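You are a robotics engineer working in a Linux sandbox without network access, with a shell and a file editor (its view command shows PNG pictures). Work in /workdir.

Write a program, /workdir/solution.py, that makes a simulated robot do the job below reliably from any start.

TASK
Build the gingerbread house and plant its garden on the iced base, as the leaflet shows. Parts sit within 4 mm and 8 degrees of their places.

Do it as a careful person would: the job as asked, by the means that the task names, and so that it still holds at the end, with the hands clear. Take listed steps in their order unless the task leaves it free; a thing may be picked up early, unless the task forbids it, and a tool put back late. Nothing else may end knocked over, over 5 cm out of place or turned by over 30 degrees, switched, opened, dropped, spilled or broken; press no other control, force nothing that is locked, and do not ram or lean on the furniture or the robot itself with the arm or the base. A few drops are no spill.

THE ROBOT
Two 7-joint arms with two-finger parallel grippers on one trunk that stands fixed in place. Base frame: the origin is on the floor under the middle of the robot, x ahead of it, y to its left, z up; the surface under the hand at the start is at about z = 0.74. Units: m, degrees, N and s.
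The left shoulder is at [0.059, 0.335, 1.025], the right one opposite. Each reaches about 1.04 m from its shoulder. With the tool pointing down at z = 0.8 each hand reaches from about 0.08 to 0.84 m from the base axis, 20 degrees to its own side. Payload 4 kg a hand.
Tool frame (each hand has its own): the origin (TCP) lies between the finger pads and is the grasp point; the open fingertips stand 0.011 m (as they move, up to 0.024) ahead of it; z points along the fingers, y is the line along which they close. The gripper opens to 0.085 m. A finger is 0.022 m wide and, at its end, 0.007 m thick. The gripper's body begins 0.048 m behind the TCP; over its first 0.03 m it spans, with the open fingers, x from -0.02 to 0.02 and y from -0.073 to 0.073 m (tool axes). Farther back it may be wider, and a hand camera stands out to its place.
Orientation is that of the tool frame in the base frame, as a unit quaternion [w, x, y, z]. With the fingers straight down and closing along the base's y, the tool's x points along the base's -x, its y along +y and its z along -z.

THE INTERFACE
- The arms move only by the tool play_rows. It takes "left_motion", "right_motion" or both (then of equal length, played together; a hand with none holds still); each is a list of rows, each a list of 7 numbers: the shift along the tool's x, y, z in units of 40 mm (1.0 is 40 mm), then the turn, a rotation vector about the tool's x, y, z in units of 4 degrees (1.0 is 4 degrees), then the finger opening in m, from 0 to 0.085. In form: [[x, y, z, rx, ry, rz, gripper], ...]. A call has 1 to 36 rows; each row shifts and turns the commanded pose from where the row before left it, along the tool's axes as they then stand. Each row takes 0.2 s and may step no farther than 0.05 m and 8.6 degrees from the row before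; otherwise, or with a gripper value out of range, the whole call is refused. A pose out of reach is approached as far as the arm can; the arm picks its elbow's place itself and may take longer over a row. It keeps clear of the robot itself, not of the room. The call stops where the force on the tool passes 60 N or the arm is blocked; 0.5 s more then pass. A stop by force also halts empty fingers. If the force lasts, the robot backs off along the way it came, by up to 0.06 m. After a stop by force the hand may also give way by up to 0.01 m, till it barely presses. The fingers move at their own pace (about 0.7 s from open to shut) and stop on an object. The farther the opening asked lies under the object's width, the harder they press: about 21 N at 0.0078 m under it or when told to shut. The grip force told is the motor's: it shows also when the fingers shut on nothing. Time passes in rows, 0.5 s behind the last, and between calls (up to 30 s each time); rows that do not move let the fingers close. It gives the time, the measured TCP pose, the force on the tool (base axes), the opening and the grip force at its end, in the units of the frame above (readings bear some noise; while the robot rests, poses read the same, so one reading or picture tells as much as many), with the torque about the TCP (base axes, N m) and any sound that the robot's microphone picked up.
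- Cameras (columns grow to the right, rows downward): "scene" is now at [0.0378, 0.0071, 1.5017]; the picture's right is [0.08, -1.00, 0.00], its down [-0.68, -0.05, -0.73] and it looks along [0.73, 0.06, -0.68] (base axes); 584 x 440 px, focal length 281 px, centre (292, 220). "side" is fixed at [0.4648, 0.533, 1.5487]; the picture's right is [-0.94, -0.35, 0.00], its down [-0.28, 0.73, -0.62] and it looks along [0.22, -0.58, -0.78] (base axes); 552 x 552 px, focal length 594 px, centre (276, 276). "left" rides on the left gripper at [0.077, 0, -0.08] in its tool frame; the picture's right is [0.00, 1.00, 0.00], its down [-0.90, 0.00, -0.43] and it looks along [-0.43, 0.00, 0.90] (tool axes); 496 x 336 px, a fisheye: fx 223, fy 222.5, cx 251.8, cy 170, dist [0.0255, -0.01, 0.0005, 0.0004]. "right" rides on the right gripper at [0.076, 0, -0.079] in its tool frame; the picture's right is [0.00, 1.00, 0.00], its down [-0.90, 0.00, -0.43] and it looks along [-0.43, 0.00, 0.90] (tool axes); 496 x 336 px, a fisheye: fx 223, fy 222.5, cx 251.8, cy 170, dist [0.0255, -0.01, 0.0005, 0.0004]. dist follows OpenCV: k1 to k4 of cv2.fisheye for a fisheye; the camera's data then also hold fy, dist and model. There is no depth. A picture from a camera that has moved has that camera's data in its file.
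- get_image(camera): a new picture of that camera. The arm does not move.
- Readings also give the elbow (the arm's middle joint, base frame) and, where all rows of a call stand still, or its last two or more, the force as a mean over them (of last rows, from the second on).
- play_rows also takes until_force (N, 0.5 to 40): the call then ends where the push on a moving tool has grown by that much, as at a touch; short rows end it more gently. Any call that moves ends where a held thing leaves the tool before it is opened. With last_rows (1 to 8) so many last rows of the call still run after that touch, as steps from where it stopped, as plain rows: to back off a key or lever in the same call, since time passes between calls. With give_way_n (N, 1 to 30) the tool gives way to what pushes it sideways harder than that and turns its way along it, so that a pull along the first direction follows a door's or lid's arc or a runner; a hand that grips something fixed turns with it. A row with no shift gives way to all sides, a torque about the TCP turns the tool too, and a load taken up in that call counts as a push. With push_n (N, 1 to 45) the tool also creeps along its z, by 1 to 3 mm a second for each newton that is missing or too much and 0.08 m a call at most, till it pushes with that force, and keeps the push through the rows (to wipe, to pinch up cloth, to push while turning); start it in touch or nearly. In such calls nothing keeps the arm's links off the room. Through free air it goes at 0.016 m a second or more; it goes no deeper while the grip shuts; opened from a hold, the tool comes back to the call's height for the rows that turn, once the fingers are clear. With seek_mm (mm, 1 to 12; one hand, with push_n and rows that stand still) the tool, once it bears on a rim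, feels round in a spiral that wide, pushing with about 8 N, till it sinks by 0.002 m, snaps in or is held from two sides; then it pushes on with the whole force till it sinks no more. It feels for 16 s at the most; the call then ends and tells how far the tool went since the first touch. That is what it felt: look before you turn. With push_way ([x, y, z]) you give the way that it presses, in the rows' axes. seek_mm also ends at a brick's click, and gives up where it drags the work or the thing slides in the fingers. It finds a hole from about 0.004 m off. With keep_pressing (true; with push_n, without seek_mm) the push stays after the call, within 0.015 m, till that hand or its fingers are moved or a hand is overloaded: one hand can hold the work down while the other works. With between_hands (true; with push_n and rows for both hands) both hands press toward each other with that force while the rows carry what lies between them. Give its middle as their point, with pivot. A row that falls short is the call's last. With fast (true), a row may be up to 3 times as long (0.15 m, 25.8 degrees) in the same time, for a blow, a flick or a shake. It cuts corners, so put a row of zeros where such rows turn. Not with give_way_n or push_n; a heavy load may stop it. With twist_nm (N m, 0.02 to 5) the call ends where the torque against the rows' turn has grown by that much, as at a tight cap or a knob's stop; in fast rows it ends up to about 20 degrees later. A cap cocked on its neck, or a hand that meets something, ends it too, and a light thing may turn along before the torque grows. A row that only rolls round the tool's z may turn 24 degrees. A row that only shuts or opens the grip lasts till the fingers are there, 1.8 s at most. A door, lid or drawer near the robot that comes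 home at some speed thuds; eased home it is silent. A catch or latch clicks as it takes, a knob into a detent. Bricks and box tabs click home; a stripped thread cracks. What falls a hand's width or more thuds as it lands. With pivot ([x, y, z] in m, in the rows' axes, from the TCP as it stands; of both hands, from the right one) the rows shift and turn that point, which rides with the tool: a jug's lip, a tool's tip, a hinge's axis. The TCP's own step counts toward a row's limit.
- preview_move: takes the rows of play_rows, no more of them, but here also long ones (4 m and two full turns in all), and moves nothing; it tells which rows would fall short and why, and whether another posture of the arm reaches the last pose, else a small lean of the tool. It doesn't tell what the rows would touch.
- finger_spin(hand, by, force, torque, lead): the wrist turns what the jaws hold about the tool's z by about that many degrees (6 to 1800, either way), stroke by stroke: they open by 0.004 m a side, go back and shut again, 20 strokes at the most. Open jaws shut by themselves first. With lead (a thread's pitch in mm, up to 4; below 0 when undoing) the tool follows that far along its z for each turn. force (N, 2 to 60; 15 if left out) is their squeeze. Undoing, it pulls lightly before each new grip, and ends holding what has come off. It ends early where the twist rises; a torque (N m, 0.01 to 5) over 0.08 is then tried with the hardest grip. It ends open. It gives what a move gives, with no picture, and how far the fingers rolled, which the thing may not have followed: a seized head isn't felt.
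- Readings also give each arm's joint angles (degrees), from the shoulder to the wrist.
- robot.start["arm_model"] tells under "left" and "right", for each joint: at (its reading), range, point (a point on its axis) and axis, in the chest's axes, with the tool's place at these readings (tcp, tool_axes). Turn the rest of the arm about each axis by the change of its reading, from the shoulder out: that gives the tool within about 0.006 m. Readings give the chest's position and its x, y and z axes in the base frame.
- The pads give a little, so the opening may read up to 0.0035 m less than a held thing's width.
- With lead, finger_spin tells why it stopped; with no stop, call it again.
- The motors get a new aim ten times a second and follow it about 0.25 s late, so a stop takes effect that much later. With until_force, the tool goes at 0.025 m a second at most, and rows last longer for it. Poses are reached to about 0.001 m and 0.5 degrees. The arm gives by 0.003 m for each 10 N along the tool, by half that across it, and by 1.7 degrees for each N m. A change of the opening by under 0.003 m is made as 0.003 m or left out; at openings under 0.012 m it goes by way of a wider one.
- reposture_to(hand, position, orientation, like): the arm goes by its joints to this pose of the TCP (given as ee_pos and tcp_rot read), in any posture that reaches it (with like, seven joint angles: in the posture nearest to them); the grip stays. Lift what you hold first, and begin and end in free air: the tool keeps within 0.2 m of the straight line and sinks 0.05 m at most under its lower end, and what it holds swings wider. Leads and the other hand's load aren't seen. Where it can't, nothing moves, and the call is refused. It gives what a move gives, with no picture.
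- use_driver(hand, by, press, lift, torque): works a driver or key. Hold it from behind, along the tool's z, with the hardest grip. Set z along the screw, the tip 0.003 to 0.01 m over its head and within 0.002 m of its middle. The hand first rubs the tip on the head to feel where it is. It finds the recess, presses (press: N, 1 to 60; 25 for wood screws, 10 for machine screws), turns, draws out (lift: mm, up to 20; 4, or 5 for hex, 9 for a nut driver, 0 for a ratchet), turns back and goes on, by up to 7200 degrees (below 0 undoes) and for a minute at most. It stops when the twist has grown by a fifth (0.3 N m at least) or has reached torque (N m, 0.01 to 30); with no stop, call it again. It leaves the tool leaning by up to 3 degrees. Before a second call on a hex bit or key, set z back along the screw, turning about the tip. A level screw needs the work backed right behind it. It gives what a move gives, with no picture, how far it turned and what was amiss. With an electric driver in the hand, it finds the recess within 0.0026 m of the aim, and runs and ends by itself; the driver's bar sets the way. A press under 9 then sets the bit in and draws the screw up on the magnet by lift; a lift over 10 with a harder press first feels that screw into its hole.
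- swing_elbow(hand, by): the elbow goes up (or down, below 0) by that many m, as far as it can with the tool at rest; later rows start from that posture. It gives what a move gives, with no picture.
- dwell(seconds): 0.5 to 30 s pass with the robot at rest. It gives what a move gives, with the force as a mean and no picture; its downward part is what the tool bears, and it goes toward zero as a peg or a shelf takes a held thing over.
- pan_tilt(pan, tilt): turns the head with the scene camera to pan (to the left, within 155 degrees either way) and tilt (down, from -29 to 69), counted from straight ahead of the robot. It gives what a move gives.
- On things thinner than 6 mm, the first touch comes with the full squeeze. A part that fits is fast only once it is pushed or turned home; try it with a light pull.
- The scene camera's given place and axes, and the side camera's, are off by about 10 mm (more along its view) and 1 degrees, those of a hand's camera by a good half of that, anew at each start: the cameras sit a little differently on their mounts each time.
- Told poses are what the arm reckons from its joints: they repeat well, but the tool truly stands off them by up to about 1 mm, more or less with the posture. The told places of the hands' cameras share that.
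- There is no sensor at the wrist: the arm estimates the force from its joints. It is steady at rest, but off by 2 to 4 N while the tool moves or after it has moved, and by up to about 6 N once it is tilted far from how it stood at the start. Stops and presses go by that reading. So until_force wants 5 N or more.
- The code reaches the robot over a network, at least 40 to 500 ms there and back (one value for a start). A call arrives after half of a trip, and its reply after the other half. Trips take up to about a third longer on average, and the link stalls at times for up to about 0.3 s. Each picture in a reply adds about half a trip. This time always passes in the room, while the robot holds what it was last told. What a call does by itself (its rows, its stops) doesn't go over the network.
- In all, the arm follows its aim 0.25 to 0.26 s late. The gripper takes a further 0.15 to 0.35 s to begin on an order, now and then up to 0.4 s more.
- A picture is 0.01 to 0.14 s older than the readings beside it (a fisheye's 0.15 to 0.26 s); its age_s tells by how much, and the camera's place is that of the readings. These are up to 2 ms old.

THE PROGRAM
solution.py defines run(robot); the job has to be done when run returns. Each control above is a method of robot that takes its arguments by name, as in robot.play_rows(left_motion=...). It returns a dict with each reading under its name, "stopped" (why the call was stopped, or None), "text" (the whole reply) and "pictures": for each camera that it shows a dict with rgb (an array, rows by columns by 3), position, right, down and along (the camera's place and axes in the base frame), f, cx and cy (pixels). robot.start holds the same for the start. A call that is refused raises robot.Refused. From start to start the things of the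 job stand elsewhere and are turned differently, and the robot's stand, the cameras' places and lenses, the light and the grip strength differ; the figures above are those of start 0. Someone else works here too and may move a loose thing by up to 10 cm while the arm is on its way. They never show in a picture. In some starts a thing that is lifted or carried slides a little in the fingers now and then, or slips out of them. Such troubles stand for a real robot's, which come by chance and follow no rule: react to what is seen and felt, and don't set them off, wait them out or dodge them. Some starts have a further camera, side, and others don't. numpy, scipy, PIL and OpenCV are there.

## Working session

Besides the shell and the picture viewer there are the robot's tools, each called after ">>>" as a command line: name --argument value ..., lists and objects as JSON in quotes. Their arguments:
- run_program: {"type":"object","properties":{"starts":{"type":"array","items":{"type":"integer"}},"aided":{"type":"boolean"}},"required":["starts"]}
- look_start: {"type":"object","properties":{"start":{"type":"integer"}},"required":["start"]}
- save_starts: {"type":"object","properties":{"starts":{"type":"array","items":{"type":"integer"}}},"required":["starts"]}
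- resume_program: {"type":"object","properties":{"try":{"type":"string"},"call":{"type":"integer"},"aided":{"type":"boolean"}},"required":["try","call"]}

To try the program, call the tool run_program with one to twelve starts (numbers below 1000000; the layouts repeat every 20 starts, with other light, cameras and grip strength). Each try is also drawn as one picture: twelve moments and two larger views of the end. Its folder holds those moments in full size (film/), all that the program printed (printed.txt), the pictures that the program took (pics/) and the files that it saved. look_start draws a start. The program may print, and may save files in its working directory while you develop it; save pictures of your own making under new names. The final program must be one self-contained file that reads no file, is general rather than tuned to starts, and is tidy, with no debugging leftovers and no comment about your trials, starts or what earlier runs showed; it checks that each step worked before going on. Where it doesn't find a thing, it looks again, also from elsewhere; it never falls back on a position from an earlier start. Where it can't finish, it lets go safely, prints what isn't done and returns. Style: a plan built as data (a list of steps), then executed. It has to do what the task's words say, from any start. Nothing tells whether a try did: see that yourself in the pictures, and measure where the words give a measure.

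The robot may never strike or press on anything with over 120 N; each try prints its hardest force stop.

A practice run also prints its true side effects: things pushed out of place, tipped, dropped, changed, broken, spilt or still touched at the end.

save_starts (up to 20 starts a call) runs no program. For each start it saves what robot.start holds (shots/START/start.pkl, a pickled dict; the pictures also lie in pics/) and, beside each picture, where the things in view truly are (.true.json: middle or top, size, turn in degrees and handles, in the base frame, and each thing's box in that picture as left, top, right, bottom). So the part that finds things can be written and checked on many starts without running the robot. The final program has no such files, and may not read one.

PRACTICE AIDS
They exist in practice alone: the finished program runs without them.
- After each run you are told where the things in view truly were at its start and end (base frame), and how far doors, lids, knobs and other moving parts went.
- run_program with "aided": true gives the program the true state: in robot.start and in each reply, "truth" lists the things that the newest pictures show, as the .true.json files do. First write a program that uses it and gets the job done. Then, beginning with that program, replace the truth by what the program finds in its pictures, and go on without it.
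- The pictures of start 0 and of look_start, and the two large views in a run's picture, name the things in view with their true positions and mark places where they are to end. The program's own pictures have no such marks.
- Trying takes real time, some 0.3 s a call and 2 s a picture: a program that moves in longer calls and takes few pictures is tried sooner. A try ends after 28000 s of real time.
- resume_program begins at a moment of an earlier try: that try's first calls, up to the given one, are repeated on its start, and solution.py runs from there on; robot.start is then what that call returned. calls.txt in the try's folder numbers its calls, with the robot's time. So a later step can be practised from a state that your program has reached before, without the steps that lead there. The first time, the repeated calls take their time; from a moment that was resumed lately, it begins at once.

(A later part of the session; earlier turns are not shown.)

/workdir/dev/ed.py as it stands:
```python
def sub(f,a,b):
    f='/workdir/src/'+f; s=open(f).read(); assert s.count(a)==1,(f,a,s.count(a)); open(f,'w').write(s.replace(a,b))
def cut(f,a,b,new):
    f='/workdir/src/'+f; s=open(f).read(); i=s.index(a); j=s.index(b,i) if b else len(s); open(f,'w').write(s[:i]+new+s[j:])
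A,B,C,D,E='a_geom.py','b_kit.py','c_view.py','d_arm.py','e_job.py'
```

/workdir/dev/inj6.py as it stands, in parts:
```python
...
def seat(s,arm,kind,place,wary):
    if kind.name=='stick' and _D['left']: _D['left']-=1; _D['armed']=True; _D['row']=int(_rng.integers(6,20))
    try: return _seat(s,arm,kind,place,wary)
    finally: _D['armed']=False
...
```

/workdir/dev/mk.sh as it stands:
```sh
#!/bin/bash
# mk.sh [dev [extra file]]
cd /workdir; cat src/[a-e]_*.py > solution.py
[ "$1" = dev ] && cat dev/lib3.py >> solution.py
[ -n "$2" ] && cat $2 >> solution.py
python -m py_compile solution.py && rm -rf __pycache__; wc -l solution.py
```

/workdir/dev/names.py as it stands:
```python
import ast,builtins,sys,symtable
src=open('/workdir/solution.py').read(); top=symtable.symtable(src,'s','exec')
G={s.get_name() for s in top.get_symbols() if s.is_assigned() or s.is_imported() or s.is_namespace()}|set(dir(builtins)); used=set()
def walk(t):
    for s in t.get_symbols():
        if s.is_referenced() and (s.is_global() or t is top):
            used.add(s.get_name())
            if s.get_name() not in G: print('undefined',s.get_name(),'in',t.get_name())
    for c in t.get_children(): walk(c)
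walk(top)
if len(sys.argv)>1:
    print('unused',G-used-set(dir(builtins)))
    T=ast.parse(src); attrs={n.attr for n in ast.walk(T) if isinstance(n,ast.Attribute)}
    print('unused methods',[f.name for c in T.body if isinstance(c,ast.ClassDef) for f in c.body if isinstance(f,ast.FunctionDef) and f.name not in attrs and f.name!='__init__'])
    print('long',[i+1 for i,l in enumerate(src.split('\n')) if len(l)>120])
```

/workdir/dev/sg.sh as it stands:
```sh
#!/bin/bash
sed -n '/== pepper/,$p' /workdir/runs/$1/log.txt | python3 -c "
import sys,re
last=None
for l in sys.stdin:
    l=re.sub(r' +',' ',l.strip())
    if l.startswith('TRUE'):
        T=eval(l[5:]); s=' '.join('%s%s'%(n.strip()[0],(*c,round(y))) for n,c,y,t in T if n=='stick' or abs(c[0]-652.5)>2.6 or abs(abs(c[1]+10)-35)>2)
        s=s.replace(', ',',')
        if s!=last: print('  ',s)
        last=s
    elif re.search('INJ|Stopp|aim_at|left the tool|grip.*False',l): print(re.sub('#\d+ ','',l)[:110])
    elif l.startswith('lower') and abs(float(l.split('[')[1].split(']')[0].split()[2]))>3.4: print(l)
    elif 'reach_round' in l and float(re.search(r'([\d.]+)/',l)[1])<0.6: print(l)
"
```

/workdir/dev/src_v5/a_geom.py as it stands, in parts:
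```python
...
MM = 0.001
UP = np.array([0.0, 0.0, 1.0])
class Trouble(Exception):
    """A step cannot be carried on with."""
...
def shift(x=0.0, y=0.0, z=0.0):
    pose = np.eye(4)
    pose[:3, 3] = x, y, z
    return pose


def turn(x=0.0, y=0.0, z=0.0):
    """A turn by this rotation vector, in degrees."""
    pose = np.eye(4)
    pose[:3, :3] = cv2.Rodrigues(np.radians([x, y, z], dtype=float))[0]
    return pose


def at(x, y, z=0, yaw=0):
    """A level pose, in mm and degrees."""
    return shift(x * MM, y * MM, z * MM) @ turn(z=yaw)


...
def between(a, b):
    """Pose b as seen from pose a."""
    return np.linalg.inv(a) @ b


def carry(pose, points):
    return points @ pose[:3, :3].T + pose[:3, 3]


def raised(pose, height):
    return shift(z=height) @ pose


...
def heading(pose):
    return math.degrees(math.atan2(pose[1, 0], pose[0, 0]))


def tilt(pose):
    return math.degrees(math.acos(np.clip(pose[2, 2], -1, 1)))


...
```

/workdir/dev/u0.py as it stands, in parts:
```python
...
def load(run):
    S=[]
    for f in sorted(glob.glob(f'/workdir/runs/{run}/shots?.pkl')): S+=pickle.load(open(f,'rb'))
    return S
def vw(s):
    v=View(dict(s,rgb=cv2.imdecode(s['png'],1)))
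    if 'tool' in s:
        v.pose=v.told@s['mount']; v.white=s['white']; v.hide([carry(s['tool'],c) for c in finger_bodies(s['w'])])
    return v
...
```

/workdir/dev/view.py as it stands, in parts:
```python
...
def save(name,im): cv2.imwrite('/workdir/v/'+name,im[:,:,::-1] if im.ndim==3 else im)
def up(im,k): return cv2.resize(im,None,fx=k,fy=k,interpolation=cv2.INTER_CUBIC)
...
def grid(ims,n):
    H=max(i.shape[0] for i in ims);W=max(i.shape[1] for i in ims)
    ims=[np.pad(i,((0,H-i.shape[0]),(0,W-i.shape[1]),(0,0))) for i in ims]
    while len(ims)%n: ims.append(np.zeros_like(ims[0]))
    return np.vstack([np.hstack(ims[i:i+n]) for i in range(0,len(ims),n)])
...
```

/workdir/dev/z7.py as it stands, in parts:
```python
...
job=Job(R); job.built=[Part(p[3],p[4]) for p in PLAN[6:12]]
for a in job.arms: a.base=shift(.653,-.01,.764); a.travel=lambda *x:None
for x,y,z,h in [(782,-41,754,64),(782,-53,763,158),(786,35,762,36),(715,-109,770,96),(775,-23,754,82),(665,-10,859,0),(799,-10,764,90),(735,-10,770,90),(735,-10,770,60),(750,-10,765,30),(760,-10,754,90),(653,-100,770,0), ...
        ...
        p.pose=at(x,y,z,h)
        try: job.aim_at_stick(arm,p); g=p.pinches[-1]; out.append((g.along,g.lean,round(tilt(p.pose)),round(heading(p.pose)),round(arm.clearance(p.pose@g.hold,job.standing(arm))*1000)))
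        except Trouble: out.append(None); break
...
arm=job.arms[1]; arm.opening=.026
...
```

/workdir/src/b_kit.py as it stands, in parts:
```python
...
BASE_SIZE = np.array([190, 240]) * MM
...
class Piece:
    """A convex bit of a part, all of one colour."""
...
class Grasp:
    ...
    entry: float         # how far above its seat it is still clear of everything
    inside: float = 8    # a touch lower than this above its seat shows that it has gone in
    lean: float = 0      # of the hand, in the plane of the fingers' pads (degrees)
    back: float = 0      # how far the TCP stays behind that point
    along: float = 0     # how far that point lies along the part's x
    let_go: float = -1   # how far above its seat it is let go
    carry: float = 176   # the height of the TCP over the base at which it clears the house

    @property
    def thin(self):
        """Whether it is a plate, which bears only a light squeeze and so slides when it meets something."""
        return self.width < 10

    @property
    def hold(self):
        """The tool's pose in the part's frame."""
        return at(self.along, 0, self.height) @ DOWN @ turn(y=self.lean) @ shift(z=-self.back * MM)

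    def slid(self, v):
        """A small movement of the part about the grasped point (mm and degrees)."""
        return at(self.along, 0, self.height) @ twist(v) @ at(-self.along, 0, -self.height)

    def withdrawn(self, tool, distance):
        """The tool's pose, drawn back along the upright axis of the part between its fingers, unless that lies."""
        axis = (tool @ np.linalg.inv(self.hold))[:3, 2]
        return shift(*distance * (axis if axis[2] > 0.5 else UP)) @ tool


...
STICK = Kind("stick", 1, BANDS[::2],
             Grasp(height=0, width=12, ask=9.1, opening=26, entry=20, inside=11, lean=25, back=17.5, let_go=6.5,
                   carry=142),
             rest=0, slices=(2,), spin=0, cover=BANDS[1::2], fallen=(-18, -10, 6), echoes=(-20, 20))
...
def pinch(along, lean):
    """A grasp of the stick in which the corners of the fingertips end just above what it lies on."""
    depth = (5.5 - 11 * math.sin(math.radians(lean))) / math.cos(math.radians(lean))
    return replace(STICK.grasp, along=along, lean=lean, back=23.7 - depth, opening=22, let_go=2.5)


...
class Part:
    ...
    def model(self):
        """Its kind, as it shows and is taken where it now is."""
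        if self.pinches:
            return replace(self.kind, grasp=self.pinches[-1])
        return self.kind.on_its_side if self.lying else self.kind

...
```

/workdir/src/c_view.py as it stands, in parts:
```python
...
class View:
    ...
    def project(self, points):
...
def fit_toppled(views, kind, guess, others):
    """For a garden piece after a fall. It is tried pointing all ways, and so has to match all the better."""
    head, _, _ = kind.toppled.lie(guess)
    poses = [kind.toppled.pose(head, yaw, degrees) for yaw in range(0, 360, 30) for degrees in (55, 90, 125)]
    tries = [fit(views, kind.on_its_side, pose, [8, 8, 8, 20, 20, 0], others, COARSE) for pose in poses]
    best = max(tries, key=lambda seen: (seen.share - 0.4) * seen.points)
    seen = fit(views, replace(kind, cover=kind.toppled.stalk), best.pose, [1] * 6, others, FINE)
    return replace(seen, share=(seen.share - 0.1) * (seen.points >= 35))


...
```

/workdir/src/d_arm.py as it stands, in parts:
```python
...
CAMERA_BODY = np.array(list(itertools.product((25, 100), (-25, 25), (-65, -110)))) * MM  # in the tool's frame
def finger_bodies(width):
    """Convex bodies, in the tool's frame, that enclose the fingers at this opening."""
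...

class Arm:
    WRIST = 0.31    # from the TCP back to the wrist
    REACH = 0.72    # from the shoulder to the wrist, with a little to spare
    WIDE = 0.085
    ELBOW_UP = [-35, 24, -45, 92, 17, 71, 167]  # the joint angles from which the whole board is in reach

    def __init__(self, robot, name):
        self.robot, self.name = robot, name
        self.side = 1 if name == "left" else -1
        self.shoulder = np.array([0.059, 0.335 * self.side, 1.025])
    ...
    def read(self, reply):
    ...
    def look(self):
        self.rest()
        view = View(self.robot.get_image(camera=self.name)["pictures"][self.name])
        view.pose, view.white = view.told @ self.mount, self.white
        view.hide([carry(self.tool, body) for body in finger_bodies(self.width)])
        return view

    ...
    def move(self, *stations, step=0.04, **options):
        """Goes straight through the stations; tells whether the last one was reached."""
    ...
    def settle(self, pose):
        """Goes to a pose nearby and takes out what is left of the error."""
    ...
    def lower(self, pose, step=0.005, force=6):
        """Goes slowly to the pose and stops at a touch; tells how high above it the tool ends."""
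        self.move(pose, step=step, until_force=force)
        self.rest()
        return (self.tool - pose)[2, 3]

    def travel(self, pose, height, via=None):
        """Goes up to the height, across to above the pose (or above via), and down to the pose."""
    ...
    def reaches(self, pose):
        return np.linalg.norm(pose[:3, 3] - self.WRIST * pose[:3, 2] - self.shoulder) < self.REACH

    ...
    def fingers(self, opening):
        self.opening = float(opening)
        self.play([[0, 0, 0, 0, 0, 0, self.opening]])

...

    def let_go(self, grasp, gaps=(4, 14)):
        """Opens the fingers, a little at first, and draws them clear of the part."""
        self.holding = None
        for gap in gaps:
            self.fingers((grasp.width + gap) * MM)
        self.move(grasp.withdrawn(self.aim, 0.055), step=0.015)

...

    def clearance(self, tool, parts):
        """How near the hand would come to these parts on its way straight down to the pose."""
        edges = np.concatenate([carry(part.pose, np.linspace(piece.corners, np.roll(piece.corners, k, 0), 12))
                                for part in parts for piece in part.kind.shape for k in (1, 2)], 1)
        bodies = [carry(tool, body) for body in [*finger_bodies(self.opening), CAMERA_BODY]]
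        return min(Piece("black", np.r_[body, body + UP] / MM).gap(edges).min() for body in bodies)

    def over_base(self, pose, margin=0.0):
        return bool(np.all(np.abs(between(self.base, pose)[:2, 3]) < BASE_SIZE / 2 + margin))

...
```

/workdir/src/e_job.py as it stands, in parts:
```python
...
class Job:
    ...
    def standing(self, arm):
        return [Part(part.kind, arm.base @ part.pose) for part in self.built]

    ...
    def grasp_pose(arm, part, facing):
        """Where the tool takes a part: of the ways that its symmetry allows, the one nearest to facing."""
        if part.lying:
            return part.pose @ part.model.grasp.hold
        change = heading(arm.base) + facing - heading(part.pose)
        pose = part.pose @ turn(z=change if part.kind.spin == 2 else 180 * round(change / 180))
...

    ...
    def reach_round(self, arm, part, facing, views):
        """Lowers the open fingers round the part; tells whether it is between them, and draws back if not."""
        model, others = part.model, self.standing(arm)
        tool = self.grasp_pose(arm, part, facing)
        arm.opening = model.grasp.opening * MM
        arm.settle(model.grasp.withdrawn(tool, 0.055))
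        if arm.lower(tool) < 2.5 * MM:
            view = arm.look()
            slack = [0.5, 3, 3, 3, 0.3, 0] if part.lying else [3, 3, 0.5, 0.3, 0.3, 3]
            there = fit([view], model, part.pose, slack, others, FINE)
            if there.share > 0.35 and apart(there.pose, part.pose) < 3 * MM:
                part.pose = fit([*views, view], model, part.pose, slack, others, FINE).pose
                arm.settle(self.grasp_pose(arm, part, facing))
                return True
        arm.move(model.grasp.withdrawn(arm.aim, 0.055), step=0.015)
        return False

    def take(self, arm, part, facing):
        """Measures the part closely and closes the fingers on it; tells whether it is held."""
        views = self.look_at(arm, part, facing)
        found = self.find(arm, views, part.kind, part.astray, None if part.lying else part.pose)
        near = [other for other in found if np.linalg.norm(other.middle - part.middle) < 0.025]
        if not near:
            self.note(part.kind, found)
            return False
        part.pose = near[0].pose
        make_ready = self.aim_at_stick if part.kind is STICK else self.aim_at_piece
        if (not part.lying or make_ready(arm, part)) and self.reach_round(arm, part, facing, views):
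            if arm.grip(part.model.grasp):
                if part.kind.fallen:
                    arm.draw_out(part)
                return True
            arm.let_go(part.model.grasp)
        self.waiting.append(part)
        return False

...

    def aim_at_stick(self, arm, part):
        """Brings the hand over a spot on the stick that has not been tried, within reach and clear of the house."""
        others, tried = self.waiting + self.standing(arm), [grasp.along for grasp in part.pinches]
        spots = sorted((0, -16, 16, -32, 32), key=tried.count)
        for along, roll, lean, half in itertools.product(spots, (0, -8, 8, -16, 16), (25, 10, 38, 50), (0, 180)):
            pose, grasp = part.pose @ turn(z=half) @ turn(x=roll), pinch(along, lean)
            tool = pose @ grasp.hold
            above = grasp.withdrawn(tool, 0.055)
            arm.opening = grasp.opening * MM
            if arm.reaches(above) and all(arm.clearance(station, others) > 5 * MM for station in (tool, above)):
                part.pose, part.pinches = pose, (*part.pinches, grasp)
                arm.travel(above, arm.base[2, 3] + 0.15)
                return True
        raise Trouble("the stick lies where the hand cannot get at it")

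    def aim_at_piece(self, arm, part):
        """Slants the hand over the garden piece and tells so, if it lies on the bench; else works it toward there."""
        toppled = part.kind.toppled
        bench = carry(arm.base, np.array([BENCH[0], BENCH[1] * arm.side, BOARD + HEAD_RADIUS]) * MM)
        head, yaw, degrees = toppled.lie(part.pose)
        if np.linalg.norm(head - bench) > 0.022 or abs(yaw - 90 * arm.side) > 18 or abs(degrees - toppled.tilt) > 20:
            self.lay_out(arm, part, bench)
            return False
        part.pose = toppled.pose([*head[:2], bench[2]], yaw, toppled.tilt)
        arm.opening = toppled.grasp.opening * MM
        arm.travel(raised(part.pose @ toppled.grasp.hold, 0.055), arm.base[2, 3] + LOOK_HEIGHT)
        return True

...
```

View /workdir/v/z6.png

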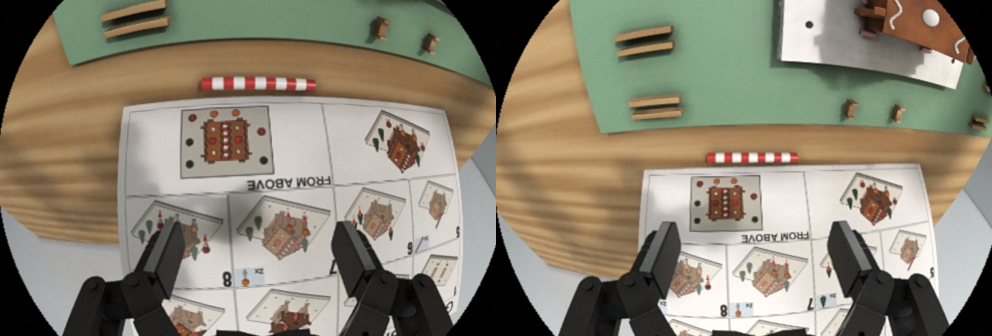

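```bash
cd /workdir && python3 - <<'E'
exec(open('dev/ed.py').read())
sub(E,'''        if arm.lower(tool) < 2.5 * MM:
            view = arm.look()
            slack = [0.5, 3, 3, 3, 0.3, 0] if part.lying else [3, 3, 0.5, 0.3, 0.3, 3]
''','''        short = arm.lower(tool)
        if short < (2.5 + 18 * abs(tool[2, 1])) * MM:  # one finger of a hand that leans sideways touches down early
            view = arm.look()
            slack = [0.5, 3, 3, 3, 0.3, 0.3] if part.lying and part.kind.toppled else [3, 3, 0.5, 0.3, 0.3, 3]
''')
sub(E,'''                arm.settle(self.grasp_pose(arm, part, facing))
''','''                arm.settle(raised(self.grasp_pose(arm, part, facing), max(0, short - MM)))
''')
sub(C,"[8, 8, 8, 20, 20, 0]","[8, 8, 8, 20, 20, 20]")
E
sed -i "s/'#\\\\d+ '/r'#[0-9]+ '/" dev/sg.sh; dev/mk.sh dev dev/inj6.py; python3 dev/names.py
```

```text
1410 solution.py
```

>>> run_program --starts '[916,917,918]' --aided true

```text
start 916: the program ran to its end; ended at 1124 s after 673 calls; force stops 0; side effects: none; picture: runs/052_start916/film.png
truly, at the start (base frame, m): gingerbread wall middle [0.723, 0.235, 0.773], turned -90.0 degrees; gingerbread gable middle [0.793, 0.235, 0.792], turned -90.0 degrees; gingerbread roof middle [0.648, 0.235, 0.759], turned 0.0 degrees; gingerbread wall middle [0.723, -0.255, 0.773], turned -90.0 degrees; gingerbread gable middle [0.793, -0.255, 0.792], turned -90.0 degrees; gingerbread roof middle [0.648, -0.255, 0.759], turned 0.0 degrees; peppermint stick middle [0.799, -0.01, 0.764], turned 0.0 degrees; sugar tree middle [0.568, 0.155, 0.78], turned -90.0 degrees; sugar tree middle [0.568, 0.251, 0.78], turned -90.0 degrees; sugar tree middle [0.568, -0.25, 0.78], turned -90.0 degrees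; orange lollipop middle [0.568, 0.203, 0.78], turned -90.0 degrees; orange lollipop middle [0.568, -0.31, 0.78], turned -90.0 degrees; red toadstool middle [0.568, 0.299, 0.771], turned -90.0 degrees; red toadstool middle [0.568, -0.19, 0.771], turned -90.0 degrees; iced base middle [0.653, -0.01, 0.759], turned -90.0 degrees; green work board middle [0.683, -0.01, 0.752], turned -90.0 degrees
truly, at the end (base frame, m): gingerbread wall middle [0.653, 0.03, 0.789], turned 180.0 degrees; gingerbread gable middle [0.613, -0.01, 0.808], turned -90.0 degrees; gingerbread roof middle [0.652, 0.025, 0.842], turned 90.0 degrees; gingerbread wall middle [0.653, -0.05, 0.789], turned 0.0 degrees; gingerbread gable middle [0.694, -0.01, 0.808], turned -90.0 degrees; gingerbread roof middle [0.653, -0.045, 0.842], turned -90.0 degrees; peppermint stick middle [0.758, -0.013, 0.754], turned 177.0 degrees; sugar tree middle [0.568, 0.155, 0.78], turned -90.0 degrees; sugar tree middle [0.568, 0.251, 0.78], turned -90.0 degrees; sugar tree middle [0.568, -0.25, 0.78], turned -90.0 degrees; orange lollipop middle [0.568, 0.203, 0.78], turned -90.0 degrees; orange lollipop middle [0.568, -0.31, 0.78], turned -90.0 degrees; red toadstool middle [0.568, 0.299, 0.771], turned -90.0 degrees; red toadstool middle [0.568, -0.19, 0.771], turned -90.0 degrees
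The stick slipped out of the fingers; looking for it.
Stopped at 'peppermint stick on the ridge': the stick could not be set in its place. Not done: peppermint stick on the ridge; back; peppermint stick on the ridge; back; peppermint stick on the ridge; back; peppermint stick on the ridge; back; peppermint stick on the ridge; back; peppermint stick on the ridge; end.

start 917: the program ran to its end; ended at 1040 s after 679 calls; force stops 0; side effects: none; picture: runs/052_start917/film.png
truly, at the start (base frame, m): gingerbread wall middle [0.723, 0.235, 0.773], turned -90.0 degrees; gingerbread gable middle [0.793, 0.235, 0.792], turned -90.0 degrees; gingerbread roof middle [0.648, 0.235, 0.759], turned 0.0 degrees; gingerbread wall middle [0.723, -0.255, 0.773], turned -90.0 degrees; gingerbread gable middle [0.793, -0.255, 0.792], turned -90.0 degrees; gingerbread roof middle [0.648, -0.255, 0.759], turned 0.0 degrees; peppermint stick middle [0.799, -0.01, 0.764], turned 0.0 degrees; sugar tree middle [0.568, 0.155, 0.78], turned -90.0 degrees; sugar tree middle [0.568, 0.251, 0.78], turned -90.0 degrees; sugar tree middle [0.568, -0.25, 0.78], turned -90.0 degrees; orange lollipop middle [0.568, 0.203, 0.78], turned -90.0 degrees; orange lollipop middle [0.568, -0.31, 0.78], turned -90.0 degrees; red toadstool middle [0.568, 0.299, 0.771], turned -90.0 degrees; red toadstool middle [0.568, -0.19, 0.771], turned -90.0 degrees; iced base middle [0.653, -0.01, 0.759], turned -90.0 degrees; green work board middle [0.683, -0.01, 0.752], turned -90.0 degrees
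truly, at the end (base frame, m): gingerbread wall middle [0.653, 0.03, 0.789], turned 180.0 degrees; gingerbread gable middle [0.613, -0.009, 0.808], turned -90.0 degrees; gingerbread roof middle [0.653, 0.025, 0.842], turned 89.0 degrees; gingerbread wall middle [0.653, -0.05, 0.789], turned 0.0 degrees; gingerbread gable middle [0.693, -0.01, 0.808], turned -90.0 degrees; gingerbread roof middle [0.653, -0.045, 0.842], turned -91.0 degrees; peppermint stick middle [0.675, -0.01, 0.862], turned -73.0 degrees; sugar tree middle [0.568, 0.155, 0.78], turned -90.0 degrees; sugar tree middle [0.568, 0.251, 0.78], turned -90.0 degrees; sugar tree middle [0.568, -0.25, 0.78], turned -90.0 degrees; orange lollipop middle [0.568, 0.203, 0.78], turned -90.0 degrees; orange lollipop middle [0.568, -0.31, 0.78], turned -90.0 degrees; red toadstool middle [0.568, 0.299, 0.771], turned -90.0 degrees; red toadstool middle [0.568, -0.19, 0.771], turned -90.0 degrees
The roof slipped out of the fingers; looking for it.
The roof slipped out of the fingers; looking for it.
The stick slipped out of the fingers; looking for it.
Stopped at 'peppermint stick on the ridge': no stick is to be found within the right arm's reach. Not done: peppermint stick on the ridge; back; peppermint stick on the ridge; back; peppermint stick on the ridge; back; peppermint stick on the ridge; back; peppermint stick on the ridge; back; peppermint stick on the ridge; end.

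start 918: the program ran to its end; ended at 1350 s after 667 calls; force stops 0; side effects: none; picture: runs/052_start918/film.png
truly, at the start (base frame, m): gingerbread wall middle [0.723, 0.235, 0.773], turned -90.0 degrees; gingerbread gable middle [0.793, 0.235, 0.792], turned -90.0 degrees; gingerbread roof middle [0.648, 0.235, 0.759], turned 0.0 degrees; gingerbread wall middle [0.723, -0.255, 0.773], turned -90.0 degrees; gingerbread gable middle [0.793, -0.255, 0.792], turned -90.0 degrees; gingerbread roof middle [0.648, -0.255, 0.759], turned 0.0 degrees; peppermint stick middle [0.799, -0.01, 0.764], turned 0.0 degrees; sugar tree middle [0.568, 0.155, 0.78], turned -90.0 degrees; sugar tree middle [0.568, 0.251, 0.78], turned -90.0 degrees; sugar tree middle [0.568, -0.25, 0.78], turned -90.0 degrees; orange lollipop middle [0.568, 0.203, 0.78], turned -90.0 degrees; orange lollipop middle [0.568, -0.31, 0.78], turned -90.0 degrees; red toadstool middle [0.568, 0.299, 0.771], turned -90.0 degrees; red toadstool middle [0.568, -0.19, 0.771], turned -90.0 degrees; iced base middle [0.653, -0.01, 0.759], turned -90.0 degrees; green work board middle [0.683, -0.01, 0.752], turned -90.0 degrees
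truly, at the end (base frame, m): gingerbread wall middle [0.653, 0.029, 0.789], turned -180.0 degrees; gingerbread gable middle [0.614, -0.01, 0.808], turned -90.0 degrees; gingerbread roof middle [0.653, 0.025, 0.842], turned 90.0 degrees; gingerbread wall middle [0.653, -0.05, 0.789], turned 1.0 degrees; gingerbread gable middle [0.693, -0.01, 0.808], turned -90.0 degrees; gingerbread roof middle [0.652, -0.045, 0.842], turned -90.0 degrees; peppermint stick middle [0.755, -0.013, 0.754], turned 180.0 degrees; sugar tree middle [0.568, 0.155, 0.78], turned -90.0 degrees; sugar tree middle [0.568, 0.251, 0.78], turned -90.0 degrees; sugar tree middle [0.568, -0.25, 0.78], turned -90.0 degrees; orange lollipop middle [0.568, 0.203, 0.78], turned -90.0 degrees; orange lollipop middle [0.568, -0.31, 0.78], turned -90.0 degrees; red toadstool middle [0.568, 0.299, 0.771], turned -90.0 degrees; red toadstool middle [0.568, -0.19, 0.771], turned -90.0 degrees
The stick slipped out of the fingers; looking for it.
Stopped at 'peppermint stick on the ridge': the stick could not be set in its place. Not done: peppermint stick on the ridge; back; peppermint stick on the ridge; back; peppermint stick on the ridge; back; peppermint stick on the ridge; back; peppermint stick on the ridge; back; peppermint stick on the ridge; end.
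```

```bash
cd /workdir; for s in 916 917 918; do echo "# $s"; dev/sg.sh 052_start$s | head -14; done; sed -n '/== left roof/,/== pepper/p' runs/052_start917/log.txt | grep -E "==|stop|grip|slipp|parts" | sed -E 's/ +/ /g; s/shares.*//' | cut -c1-110; sed -n '/INJECT/,$p' runs/052_start917/log.txt | grep -E "fit|parts" | sed -E 's/ +/ /g' | cut -c1-150;  cat > dev/z6.py <<'E'
exec(open('dev/u0.py').read())
ims=[]
for run,idx in (('052_start916',(-1,-2)),('052_start917',(-19,-20))):
    S=load(run)
    for i in idx: ims.append(vw(S[i]).rgb)
save('z6.png',grid(ims,2))
E
python3 dev/z6.py
```

```text
# 916
   s(799,-10,764,0)
   s(654,-10,858,-90)
   s(798,-10,764,0)
INJECT drop near [106.0 -10.0 142.0]
aim_at_stick ('right', 32, 50, 3, -91)
lower #524 [-0.4 -0.3 19.3] False sq 0.7
   s(758,-13,754,177)
aim_at_stick ('right', 32, 50, 2, -91)
lower #545 [ 0.7 -1.1 17.1] False sq 0.1
aim_at_stick ('right', 32, 50, 3, -91)
lower #566 [ 0.2 -1.6 19.1] False sq 0.1
aim_at_stick ('right', 32, 50, 2, -91)
lower #587 [ 0.4 -1.0 17.6] False sq 0.3
aim_at_stick ('right', 32, 50, 1, -91)
# 917
   s(799,-10,764,0)
   s(652,-10,859,-91)
   s(798,-11,764,0)
INJECT drop near [ -7.0 0.0 142.0]
   s(675,-10,862,-73)
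PRINT Stopped at 'peppermint stick on the ridge': no stick is to be found within the right arm's reach. Not do
# 918
   s(799,-10,764,0)
   s(652,-10,859,-90)
   s(799,-13,764,0)
INJECT drop near [107.0 -12.0 142.0]
aim_at_stick ('right', 32, 50, 2, -91)
lower #530 [-0.2 0.3 10.7] False sq 0.6
   s(755,-13,754,180)
aim_at_stick ('right', 32, 50, 2, -91)
lower #551 [-0.3 0.8 10.5] False sq 0.1
aim_at_stick ('right', 32, 50, 1, -90)
lower #572 [-1.0 -0.2 12.9] False sq 0.1
aim_at_stick ('right', 32, 50, 1, -90)
lower #591 [-0.2 0.6 11.8] False sq 0.0
aim_at_stick ('right', 32, 50, 1, -90)
== left roof #288 t=0
 parts roof [55, 56] [(648.6, 235.2, 747.5, 0.0)] 
 grip #310 True w 17.5 sq 12.1
 stop left stopped in row 5 (left hand): the held thing left the tool; the comman [-1.2 0.1 -1.3]
PRINT The roof slipped out of the fingers; looking for it.
 parts roof [58, 59, 60, 61, 62] [] 
 parts roof [63, 64, 65, 66] [(648.6, 235.2, 749.6, -0.2)] 
 parts roof [67, 68] [(649.2, 235.3, 747.0, 0.1)] 
 grip #372 True w 17.5 sq 10.8
 stop left stopped in row 5 (left hand): the held thing left the tool; the comman [-1.1 -0.5 -2.0]
PRINT The roof slipped out of the fingers; looking for it.
 parts roof [70, 71, 72, 73, 74] [] 
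 parts roof [75, 76, 77, 78] [(647.6, 235.4, 749.6, -0.2)] 
 parts roof [79, 80] [(648.0, 235.5, 747.8, 0.1)] 
 grip #434 True w 17.5 sq 11.2
== right roof #457 t=0
 parts roof [85, 86] [(648.4, -255.2, 747.7, -0.0)] 
 grip #486 True w 17.5 sq 13.0
== peppermint stick on the ridge #509 t=0
 fit measure_placed stick [100, 101] [-21.9 -0.2 1.4 -0.1 0.4 17.3] 0.72/176 err[-0.1 -0.6 -1.6] tilt9
 fit measure_placed stick [100, 101, 102, 103, 104] [-21.6 -0.0 1.9 0.0 -0.3 17.5] 0.62/462 err[ 0.2 -0.5 -1.1] tilt9
 parts stick [100, 101, 102, 103, 104] [(674.6, -9.5, 860.7, -162.6)] shares [0.64, 0.63, 0.44, 0.43]
 parts stick [105, 106, 107] [] shares [0.5, 0.44, 0.44, 0.43, 0.4, 0.38]
 parts stick [108, 109, 110, 111] [] shares [0.26, 0.22, 0.11, 0.11, 0.11, 0.09]
 parts stick [112, 113, 114, 115, 116] [] shares [1.0, 0.67, 0.6, 0.5, 0.5, 0.46]
 parts stick [117, 118, 119, 120] [] shares [0.83, 0.67, 0.62, 0.5, 0.5, 0.42]
 parts stick [121, 122, 123, 124, 125] [] shares [1.0, 0.55, 0.5, 0.31, 0.31, 0.29]
```

View /workdir/v/z6.png

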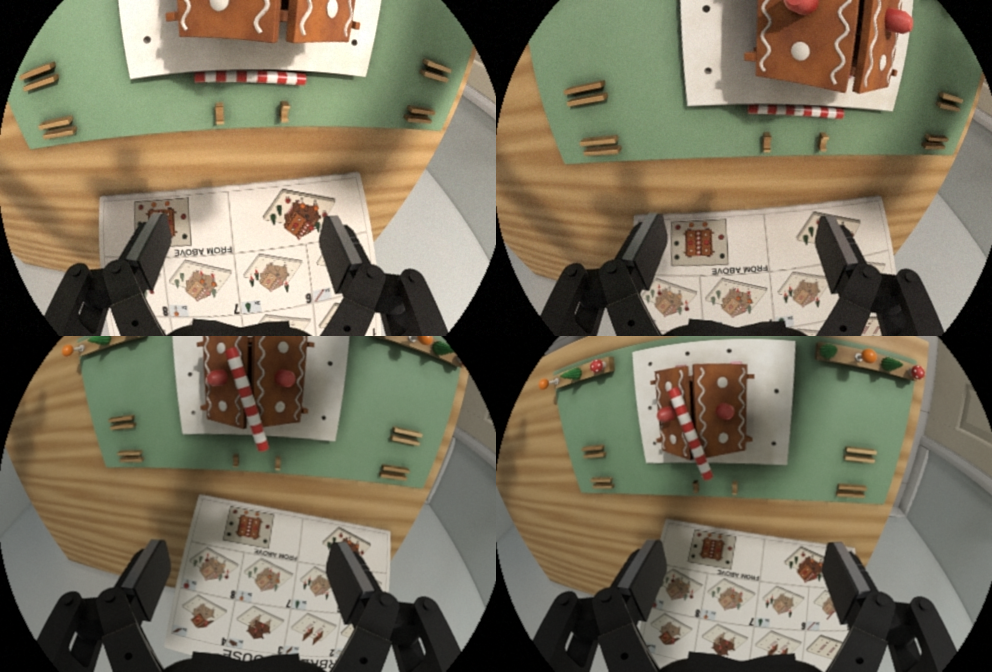

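```bash
cd /workdir && python3 - <<'E'
exec(open('dev/ed.py').read())
cut(E,"    def aim_at_stick(self","    def aim_at_piece(self",'''    def choose_pinch(self, arm, part):
        """Settles on a spot of the stick that has not been tried, with the hand in reach and clear of the house."""
        others, tried = self.waiting + self.standing(arm), [grasp.along for grasp in part.pinches]
        spots = sorted((0, -16, 16, -32, 32), key=tried.count)
        rise = math.degrees(math.asin(part.pose[2, 0]))
        unrolled = shift(*part.pose[:3, 3]) @ turn(z=heading(part.pose)) @ turn(y=-rise)
        for along, roll, lean, half in itertools.product(spots, (0, -8, 8, -16, 16), (25, 10, 38, 50), (0, 180)):
            pose, grasp = unrolled @ turn(z=half) @ turn(x=roll), pinch(along, lean)
            tool = pose @ grasp.hold
            above = grasp.withdrawn(tool, 0.055)
            if arm.reaches(above) and all(clearance(station, grasp, others) > 5 * MM for station in (tool, above)):
                part.pose, part.pinches = pose, (*part.pinches, grasp)
                return grasp
        raise Trouble("the stick lies where the hand cannot get at it")

    def aim_at_stick(self, arm, part):
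        """Brings the hand over the stick and tells so, unless it lies against the base; then rolls it away."""
        grasp = self.choose_pinch(arm, part)
        tool, arm.opening = part.pose @ grasp.hold, grasp.opening * MM
        arm.travel(grasp.withdrawn(tool, 0.055), arm.base[2, 3] + 0.15)
        *spot, height = between(arm.base, part.pose @ at(grasp.along, 0))[:3, 3]
        away = arm.base[:3, :2] @ (spot - np.clip(spot, -BASE_SIZE / 2, BASE_SIZE / 2))
        gap = np.linalg.norm(away)
        if height > -5 * MM or not 0 < gap < 20 * MM:
            return True
        arm.rub(shift(*away / gap * (9.5 * MM - gap)) @ tool, away / gap * np.clip(2 * gap - 5 * MM, 6 * MM, 14 * MM))
        return False

''')
cut(D,"    def clearance(self","    def over_base(self","")
sub(D,'''class Arm:
''','''def clearance(tool, grasp, parts):
    """How near the hand, opened for the grasp, would come to these parts on its way straight down to the pose."""
    edges = np.concatenate([carry(part.pose, np.linspace(piece.corners, np.roll(piece.corners, k, 0), 12))
                            for part in parts for piece in part.kind.shape for k in (1, 2)], 1)
    bodies = [carry(tool, body) for body in [*finger_bodies(grasp.opening * MM), CAMERA_BODY]]
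    return min(Piece("black", np.r_[body, body + UP] / MM).gap(edges).min() for body in bodies)


class Arm:
''')
sub(D,'''    def let_go(self''','''    def rub(self, pose, stroke):
        """Sets the shut fingertips on whatever lies at the pose, and draws them along with a light press."""
        self.fingers(2 * MM)
        self.settle(raised(pose, 0.025))
        self.lower(pose, step=0.0015)
        pressed = raised(self.aim, -1.2 * MM)
        self.move(pressed, shift(*stroke) @ pressed, step=0.0012, until_force=12)
        self.move(raised(self.aim, 0.045), step=0.005)

    def let_go(self''')
sub(E,'''        arm.opening = grasp.opening * MM
        tool = max(tools, key=lambda tool: min(arm.clearance(tool, others), 0.01))
        if arm.clearance(tool, others) < MM:
            raise Trouble(f"the {part.kind.name} lies too near to the other parts to be taken")
''','''        tool = max(tools, key=lambda tool: min(clearance(tool, grasp, others), 0.01))
        if clearance(tool, grasp, others) < MM:
            raise Trouble(f"the {part.kind.name} lies too near to the other parts to be taken")
        arm.opening = grasp.opening * MM
''')
sub(B,'''    @property
    def lying(self):
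        """Whether it has fallen so that it cannot be taken in the usual way."""
        return tilt(self.pose) > 12 if self.kind.toppled else self.astray and self.kind is STICK
''','''    @property
    def toppled(self):
        return self.kind.toppled is not None and tilt(self.pose) > 12

    @property
    def lying(self):
        """Whether it has fallen so that it cannot be taken in the usual way."""
        return self.toppled or (self.astray and self.kind is STICK)
''')
sub(B,"return self.kind.on_its_side if self.lying else self.kind","return self.kind.on_its_side if self.toppled else self.kind")
sub(E,"if part.lying and part.kind.toppled else","if part.toppled else")
sub(E,"None if part.lying else part.pose","None if part.toppled else part.pose")
E
sed -i "/wrap(Arm,'clearance'/d" dev/inj5.py
sed -i "s/_D\['row'\]=int(_rng.integers(6,20))/_D['k']=_D.get('k',0)+1; _D['row']=10 if _D['k'] in (1,4) else int(_rng.integers(7,20))/" dev/inj6.py; dev/mk.sh dev dev/inj6.py; python3 dev/names.py
sed -i 's/arm.clearance(p.pose@g.hold,/clearance(p.pose@g.hold,g,/; s/a.travel=lambda \*x:None/a.travel=lambda *x:None; a.rub=lambda p,s:print("rub",p[:3,3]*1000,s*1000)/; /^arm=job.arms\[1\]/,$d' dev/z7.py; python3 dev/z7.py | tail -9
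```

```text
1437 solution.py
(750, -10, 765, 30) [(-32, 25, 16, -150, 5), (-32, 25, 16, -150, 5), (-32, 25, 16, -150, 5)] 1.8s
rub [757.5 -63.6 772.2] [14.0  0.0  0.0]
rub [757.5 -63.6 772.2] [14.0  0.0  0.0]
rub [757.5 -63.6 772.2] [14.0  0.0  0.0]
(760, -10, 754, 90) [(32, 50, 0, -90, 11), (32, 50, 0, -90, 11), (32, 50, 0, -90, 11)] 1.1s
(653, -100, 770, 0) [(0, 10, 16, 180, 5), (0, 10, 16, 180, 5), (0, 10, 16, 180, 5)] 1.8s
(653, -90, 770, 0) [None] 0.9s
(653, 90, 770, 20) [(0, 10, 8, 20, 8), (-16, 25, 16, 20, 13), (16, 10, 8, 20, 10)] 0.3s
(830, -10, 746, 90) [(0, 25, 16, -90, 27), (-16, 25, 16, -90, 27), (16, 25, 16, -90, 27)] 0.1s
```

>>> run_program --starts '[916,919,920]' --aided true

```text
start 916: the program ran to its end; ended at 1128 s after 688 calls; force stops 0; side effects: none; picture: runs/053_start916/film.png
truly, at the start (base frame, m): gingerbread wall middle [0.723, 0.235, 0.773], turned -90.0 degrees; gingerbread gable middle [0.793, 0.235, 0.792], turned -90.0 degrees; gingerbread roof middle [0.648, 0.235, 0.759], turned 0.0 degrees; gingerbread wall middle [0.723, -0.255, 0.773], turned -90.0 degrees; gingerbread gable middle [0.793, -0.255, 0.792], turned -90.0 degrees; gingerbread roof middle [0.648, -0.255, 0.759], turned 0.0 degrees; peppermint stick middle [0.799, -0.01, 0.764], turned 0.0 degrees; sugar tree middle [0.568, 0.155, 0.78], turned -90.0 degrees; sugar tree middle [0.568, 0.251, 0.78], turned -90.0 degrees; sugar tree middle [0.568, -0.25, 0.78], turned -90.0 degrees; orange lollipop middle [0.568, 0.203, 0.78], turned -90.0 degrees; orange lollipop middle [0.568, -0.31, 0.78], turned -90.0 degrees; red toadstool middle [0.568, 0.299, 0.771], turned -90.0 degrees; red toadstool middle [0.568, -0.19, 0.771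], turned -90.0 degrees; iced base middle [0.653, -0.01, 0.759], turned -90.0 degrees; green work board middle [0.683, -0.01, 0.752], turned -90.0 degrees
truly, at the end (base frame, m): gingerbread wall middle [0.653, 0.03, 0.789], turned 180.0 degrees; gingerbread gable middle [0.613, -0.01, 0.808], turned -90.0 degrees; gingerbread roof middle [0.653, 0.025, 0.842], turned 90.0 degrees; gingerbread wall middle [0.653, -0.05, 0.789], turned 0.0 degrees; gingerbread gable middle [0.693, -0.01, 0.808], turned -90.0 degrees; gingerbread roof middle [0.653, -0.045, 0.842], turned -90.0 degrees; peppermint stick middle [0.775, -0.016, 0.754], turned -9.0 degrees; sugar tree middle [0.568, 0.155, 0.78], turned -90.0 degrees; sugar tree middle [0.568, 0.251, 0.78], turned -90.0 degrees; sugar tree middle [0.568, -0.25, 0.78], turned -90.0 degrees; orange lollipop middle [0.568, 0.203, 0.78], turned -90.0 degrees; orange lollipop middle [0.568, -0.31, 0.78], turned -90.0 degrees; red toadstool middle [0.568, 0.299, 0.771], turned -90.0 degrees; red toadstool middle [0.568, -0.19, 0.771], turned -90.0 degrees
The stick slipped out of the fingers; looking for it.
Stopped at 'peppermint stick on the ridge': the stick could not be set in its place. Not done: peppermint stick on the ridge; back; peppermint stick on the ridge; back; peppermint stick on the ridge; back; peppermint stick on the ridge; back; peppermint stick on the ridge; back; peppermint stick on the ridge; end.

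start 919: the program ran to its end; ended at 1125 s after 684 calls; force stops 0; side effects: none; picture: runs/053_start919/film.png
truly, at the start (base frame, m): gingerbread wall middle [0.723, 0.235, 0.773], turned -90.0 degrees; gingerbread gable middle [0.793, 0.235, 0.792], turned -90.0 degrees; gingerbread roof middle [0.648, 0.235, 0.759], turned 0.0 degrees; gingerbread wall middle [0.723, -0.255, 0.773], turned -90.0 degrees; gingerbread gable middle [0.793, -0.255, 0.792], turned -90.0 degrees; gingerbread roof middle [0.648, -0.255, 0.759], turned 0.0 degrees; peppermint stick middle [0.799, -0.01, 0.764], turned 0.0 degrees; sugar tree middle [0.568, 0.155, 0.78], turned -90.0 degrees; sugar tree middle [0.568, 0.251, 0.78], turned -90.0 degrees; sugar tree middle [0.568, -0.25, 0.78], turned -90.0 degrees; orange lollipop middle [0.568, 0.203, 0.78], turned -90.0 degrees; orange lollipop middle [0.568, -0.31, 0.78], turned -90.0 degrees; red toadstool middle [0.568, 0.299, 0.771], turned -90.0 degrees; red toadstool middle [0.568, -0.19, 0.771], turned -90.0 degrees; iced base middle [0.653, -0.01, 0.759], turned -90.0 degrees; green work board middle [0.683, -0.01, 0.752], turned -90.0 degrees
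truly, at the end (base frame, m): gingerbread wall middle [0.653, 0.03, 0.789], turned 180.0 degrees; gingerbread gable middle [0.613, -0.01, 0.808], turned -90.0 degrees; gingerbread roof middle [0.652, 0.024, 0.842], turned 89.0 degrees; gingerbread wall middle [0.653, -0.051, 0.789], turned 0.0 degrees; gingerbread gable middle [0.693, -0.011, 0.808], turned -90.0 degrees; gingerbread roof middle [0.653, -0.045, 0.842], turned -91.0 degrees; peppermint stick middle [0.774, -0.017, 0.754], turned -8.0 degrees; sugar tree middle [0.568, 0.155, 0.78], turned -90.0 degrees; sugar tree middle [0.568, 0.251, 0.78], turned -90.0 degrees; sugar tree middle [0.568, -0.25, 0.78], turned -90.0 degrees; orange lollipop middle [0.568, 0.203, 0.78], turned -90.0 degrees; orange lollipop middle [0.568, -0.31, 0.78], turned -90.0 degrees; red toadstool middle [0.568, 0.299, 0.771], turned -90.0 degrees; red toadstool middle [0.568, -0.19, 0.771], turned -90.0 degrees
The stick slipped out of the fingers; looking for it.
Stopped at 'peppermint stick on the ridge': the stick could not be set in its place. Not done: peppermint stick on the ridge; back; peppermint stick on the ridge; back; peppermint stick on the ridge; back; peppermint stick on the ridge; back; peppermint stick on the ridge; back; peppermint stick on the ridge; end.

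start 920: the program ran to its end; ended at 1165 s after 680 calls; force stops 0; side effects: none; picture: runs/053_start920/film.png
truly, at the start (base frame, m): gingerbread wall middle [0.723, 0.235, 0.773], turned -90.0 degrees; gingerbread gable middle [0.793, 0.235, 0.792], turned -90.0 degrees; gingerbread roof middle [0.648, 0.235, 0.759], turned 0.0 degrees; gingerbread wall middle [0.723, -0.255, 0.773], turned -90.0 degrees; gingerbread gable middle [0.793, -0.255, 0.792], turned -90.0 degrees; gingerbread roof middle [0.648, -0.255, 0.759], turned 0.0 degrees; peppermint stick middle [0.799, -0.01, 0.764], turned 0.0 degrees; sugar tree middle [0.568, 0.155, 0.78], turned -90.0 degrees; sugar tree middle [0.568, 0.251, 0.78], turned -90.0 degrees; sugar tree middle [0.568, -0.25, 0.78], turned -90.0 degrees; orange lollipop middle [0.568, 0.203, 0.78], turned -90.0 degrees; orange lollipop middle [0.568, -0.31, 0.78], turned -90.0 degrees; red toadstool middle [0.568, 0.299, 0.771], turned -90.0 degrees; red toadstool middle [0.568, -0.19, 0.771], turned -90.0 degrees; iced base middle [0.653, -0.01, 0.759], turned -90.0 degrees; green work board middle [0.683, -0.01, 0.752], turned -90.0 degrees
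truly, at the end (base frame, m): gingerbread wall middle [0.653, 0.03, 0.789], turned -180.0 degrees; gingerbread gable middle [0.613, -0.01, 0.808], turned -90.0 degrees; gingerbread roof middle [0.653, 0.025, 0.842], turned 90.0 degrees; gingerbread wall middle [0.653, -0.051, 0.789], turned 0.0 degrees; gingerbread gable middle [0.694, -0.01, 0.808], turned -90.0 degrees; gingerbread roof middle [0.653, -0.045, 0.842], turned -90.0 degrees; peppermint stick middle [0.774, -0.014, 0.754], turned -9.0 degrees; sugar tree middle [0.568, 0.155, 0.78], turned -90.0 degrees; sugar tree middle [0.568, 0.251, 0.78], turned -90.0 degrees; sugar tree middle [0.568, -0.25, 0.78], turned -90.0 degrees; orange lollipop middle [0.568, 0.203, 0.78], turned -90.0 degrees; orange lollipop middle [0.568, -0.31, 0.78], turned -90.0 degrees; red toadstool middle [0.568, 0.299, 0.771], turned -90.0 degrees; red toadstool middle [0.568, -0.19, 0.771], turned -90.0 degrees
The stick slipped out of the fingers; looking for it.
Stopped at 'peppermint stick on the ridge': the stick could not be set in its place. Not done: peppermint stick on the ridge; back; peppermint stick on the ridge; back; peppermint stick on the ridge; back; peppermint stick on the ridge; back; peppermint stick on the ridge; back; peppermint stick on the ridge; end.
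```

```bash
cd /workdir; for s in 916 919 920; do echo "# $s"; dev/sg.sh 053_start$s | grep -v -E 's\(79[89],-1[01],764' | sed 's/aim_at_stick/aim/; s/ False sq.*//; s/INJECT drop near/DROP/' | head -50 | tr '\n' '|'; echo; done
```

```text
# 916
   s(653,-10,859,-91)|DROP [ 76.0 -6.0 142.0]|aim ('right', 16, 50, 8, -101)|lower #536 [1.1 0.1 9.9]|   s(772,-15,754,169)|lower #559 [ 0.0 -0.1 12.7]|stop right stopped in row 4 (right hand): the held thing left the tool; the comma [-1.3 -0.3 -2.3]|aim ('right', 32, 50, 0, -101)|aim ('right', 16, 50, 8, -99)|lower #581 [ 3.0 0.3 17.6]|   s(775,-16,754,-9)|aim ('right', 32, 50, 0, -99)|lower #602 [ 0.1 -0.6 9.3]|aim ('right', 16, 50, 8, -99)|lower #623 [ 2.6 -0.1 16.5]|aim ('right', 32, 50, 1, -99)|lower #642 [ 0.6 -0.2 10.4]|aim ('right', 16, 50, 8, -99)|lower #663 [ 1.8 -0.3 17.3]|aim ('right', 32, 50, 1, -99)|lower #684 [ 0.9 -0.2 10.0]|PRINT Stopped at 'peppermint stick on the ridge': the stick could not be set in its place. Not done: peppermin|
# 919
   s(653,-11,859,-91)|DROP [ 75.0 -7.0 142.0]|aim ('right', 16, 50, 8, -101)|lower #538 [ 1.2 -0.7 10.7]|   s(772,-17,754,-11)|lower #561 [ 0.2 -0.6 13.0]|stop right stopped in row 4 (right hand): the held thing left the tool; the comma [-0.4 0.6 0.9]|aim ('right', 32, 50, 1, -101)|aim ('right', 16, 50, 8, -98)|lower #583 [ 1.3 0.0 10.5]|   s(774,-17,754,-8)|aim ('right', 32, 50, 0, -98)|lower #602 [ 0.1 -0.3 10.0]|aim ('right', 16, 50, 8, -98)|lower #623 [ 0.6 0.6 10.4]|aim ('right', 32, 50, 0, -98)|lower #644 [-0.1 0.3 9.6]|aim ('right', 16, 50, 8, -98)|lower #665 [ 1.4 -0.1 9.9]|aim ('right', 32, 50, 0, -98)|lower #680 [ 0.5 -0.1 9.7]|PRINT Stopped at 'peppermint stick on the ridge': the stick could not be set in its place. Not done: peppermin|
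# 920
   s(651,-11,859,-90)|   s(798,-12,764,0)|DROP [ 76.0 -8.0 142.0]|aim ('right', 16, 50, 8, -99)|lower #531 [ 3.0 -0.6 17.0]|   s(774,-14,754,-9)|aim ('right', 32, 50, 1, -99)|lower #552 [ 0.3 -0.8 10.4]|aim ('right', 16, 50, 8, -99)|lower #573 [ 0.9 -0.2 11.1]|aim ('right', 32, 50, 1, -99)|lower #594 [ 0.4 -0.3 10.8]|aim ('right', 16, 50, 8, -99)|lower #613 [ 2.3 0.1 16.8]|aim ('right', 32, 50, 1, -99)|lower #634 [-0.0 -0.5 11.9]|aim ('right', 16, 50, 8, -99)|lower #655 [ 2.5 -1.0 17.5]|aim ('right', 32, 50, 1, -99)|lower #676 [ 0.1 -0.4 11.0]|PRINT Stopped at 'peppermint stick on the ridge': the stick could not be set in its place. Not done: peppermin|
```

```bash
cd /workdir && cat > dev/z8.py <<'E'
exec(open('dev/u0.py').read())
ims=[]
for run,idx in (('049_start911',(97,98)),('053_start920',(-1,-2))):
    S=load(run)
    for i in idx:
        v=vw(S[i]); P=shift(.799,-.01,.764)@turn(z=90); k=6
        im=up(v.rgb,k)
        for s in (-1,1):
            for x in (26,34):
                for y in (-10,10):
                    for z in (-16,0):
                        cv2.circle(im,tuple(((v.project(carry(P,np.array([s*x,y,z])*MM))+.5)*k).astype(int).tolist()),2,(0,255,255) if z==0 else (255,0,255),-1)
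        ims.append(cv2.getRectSubPix(im,(540,540),tuple(((v.project(P[:3,3])+.5)*k).tolist())))
save('z8.png',grid(ims,2))
E
python3 dev/z8.py
```

```text
(no output)
```

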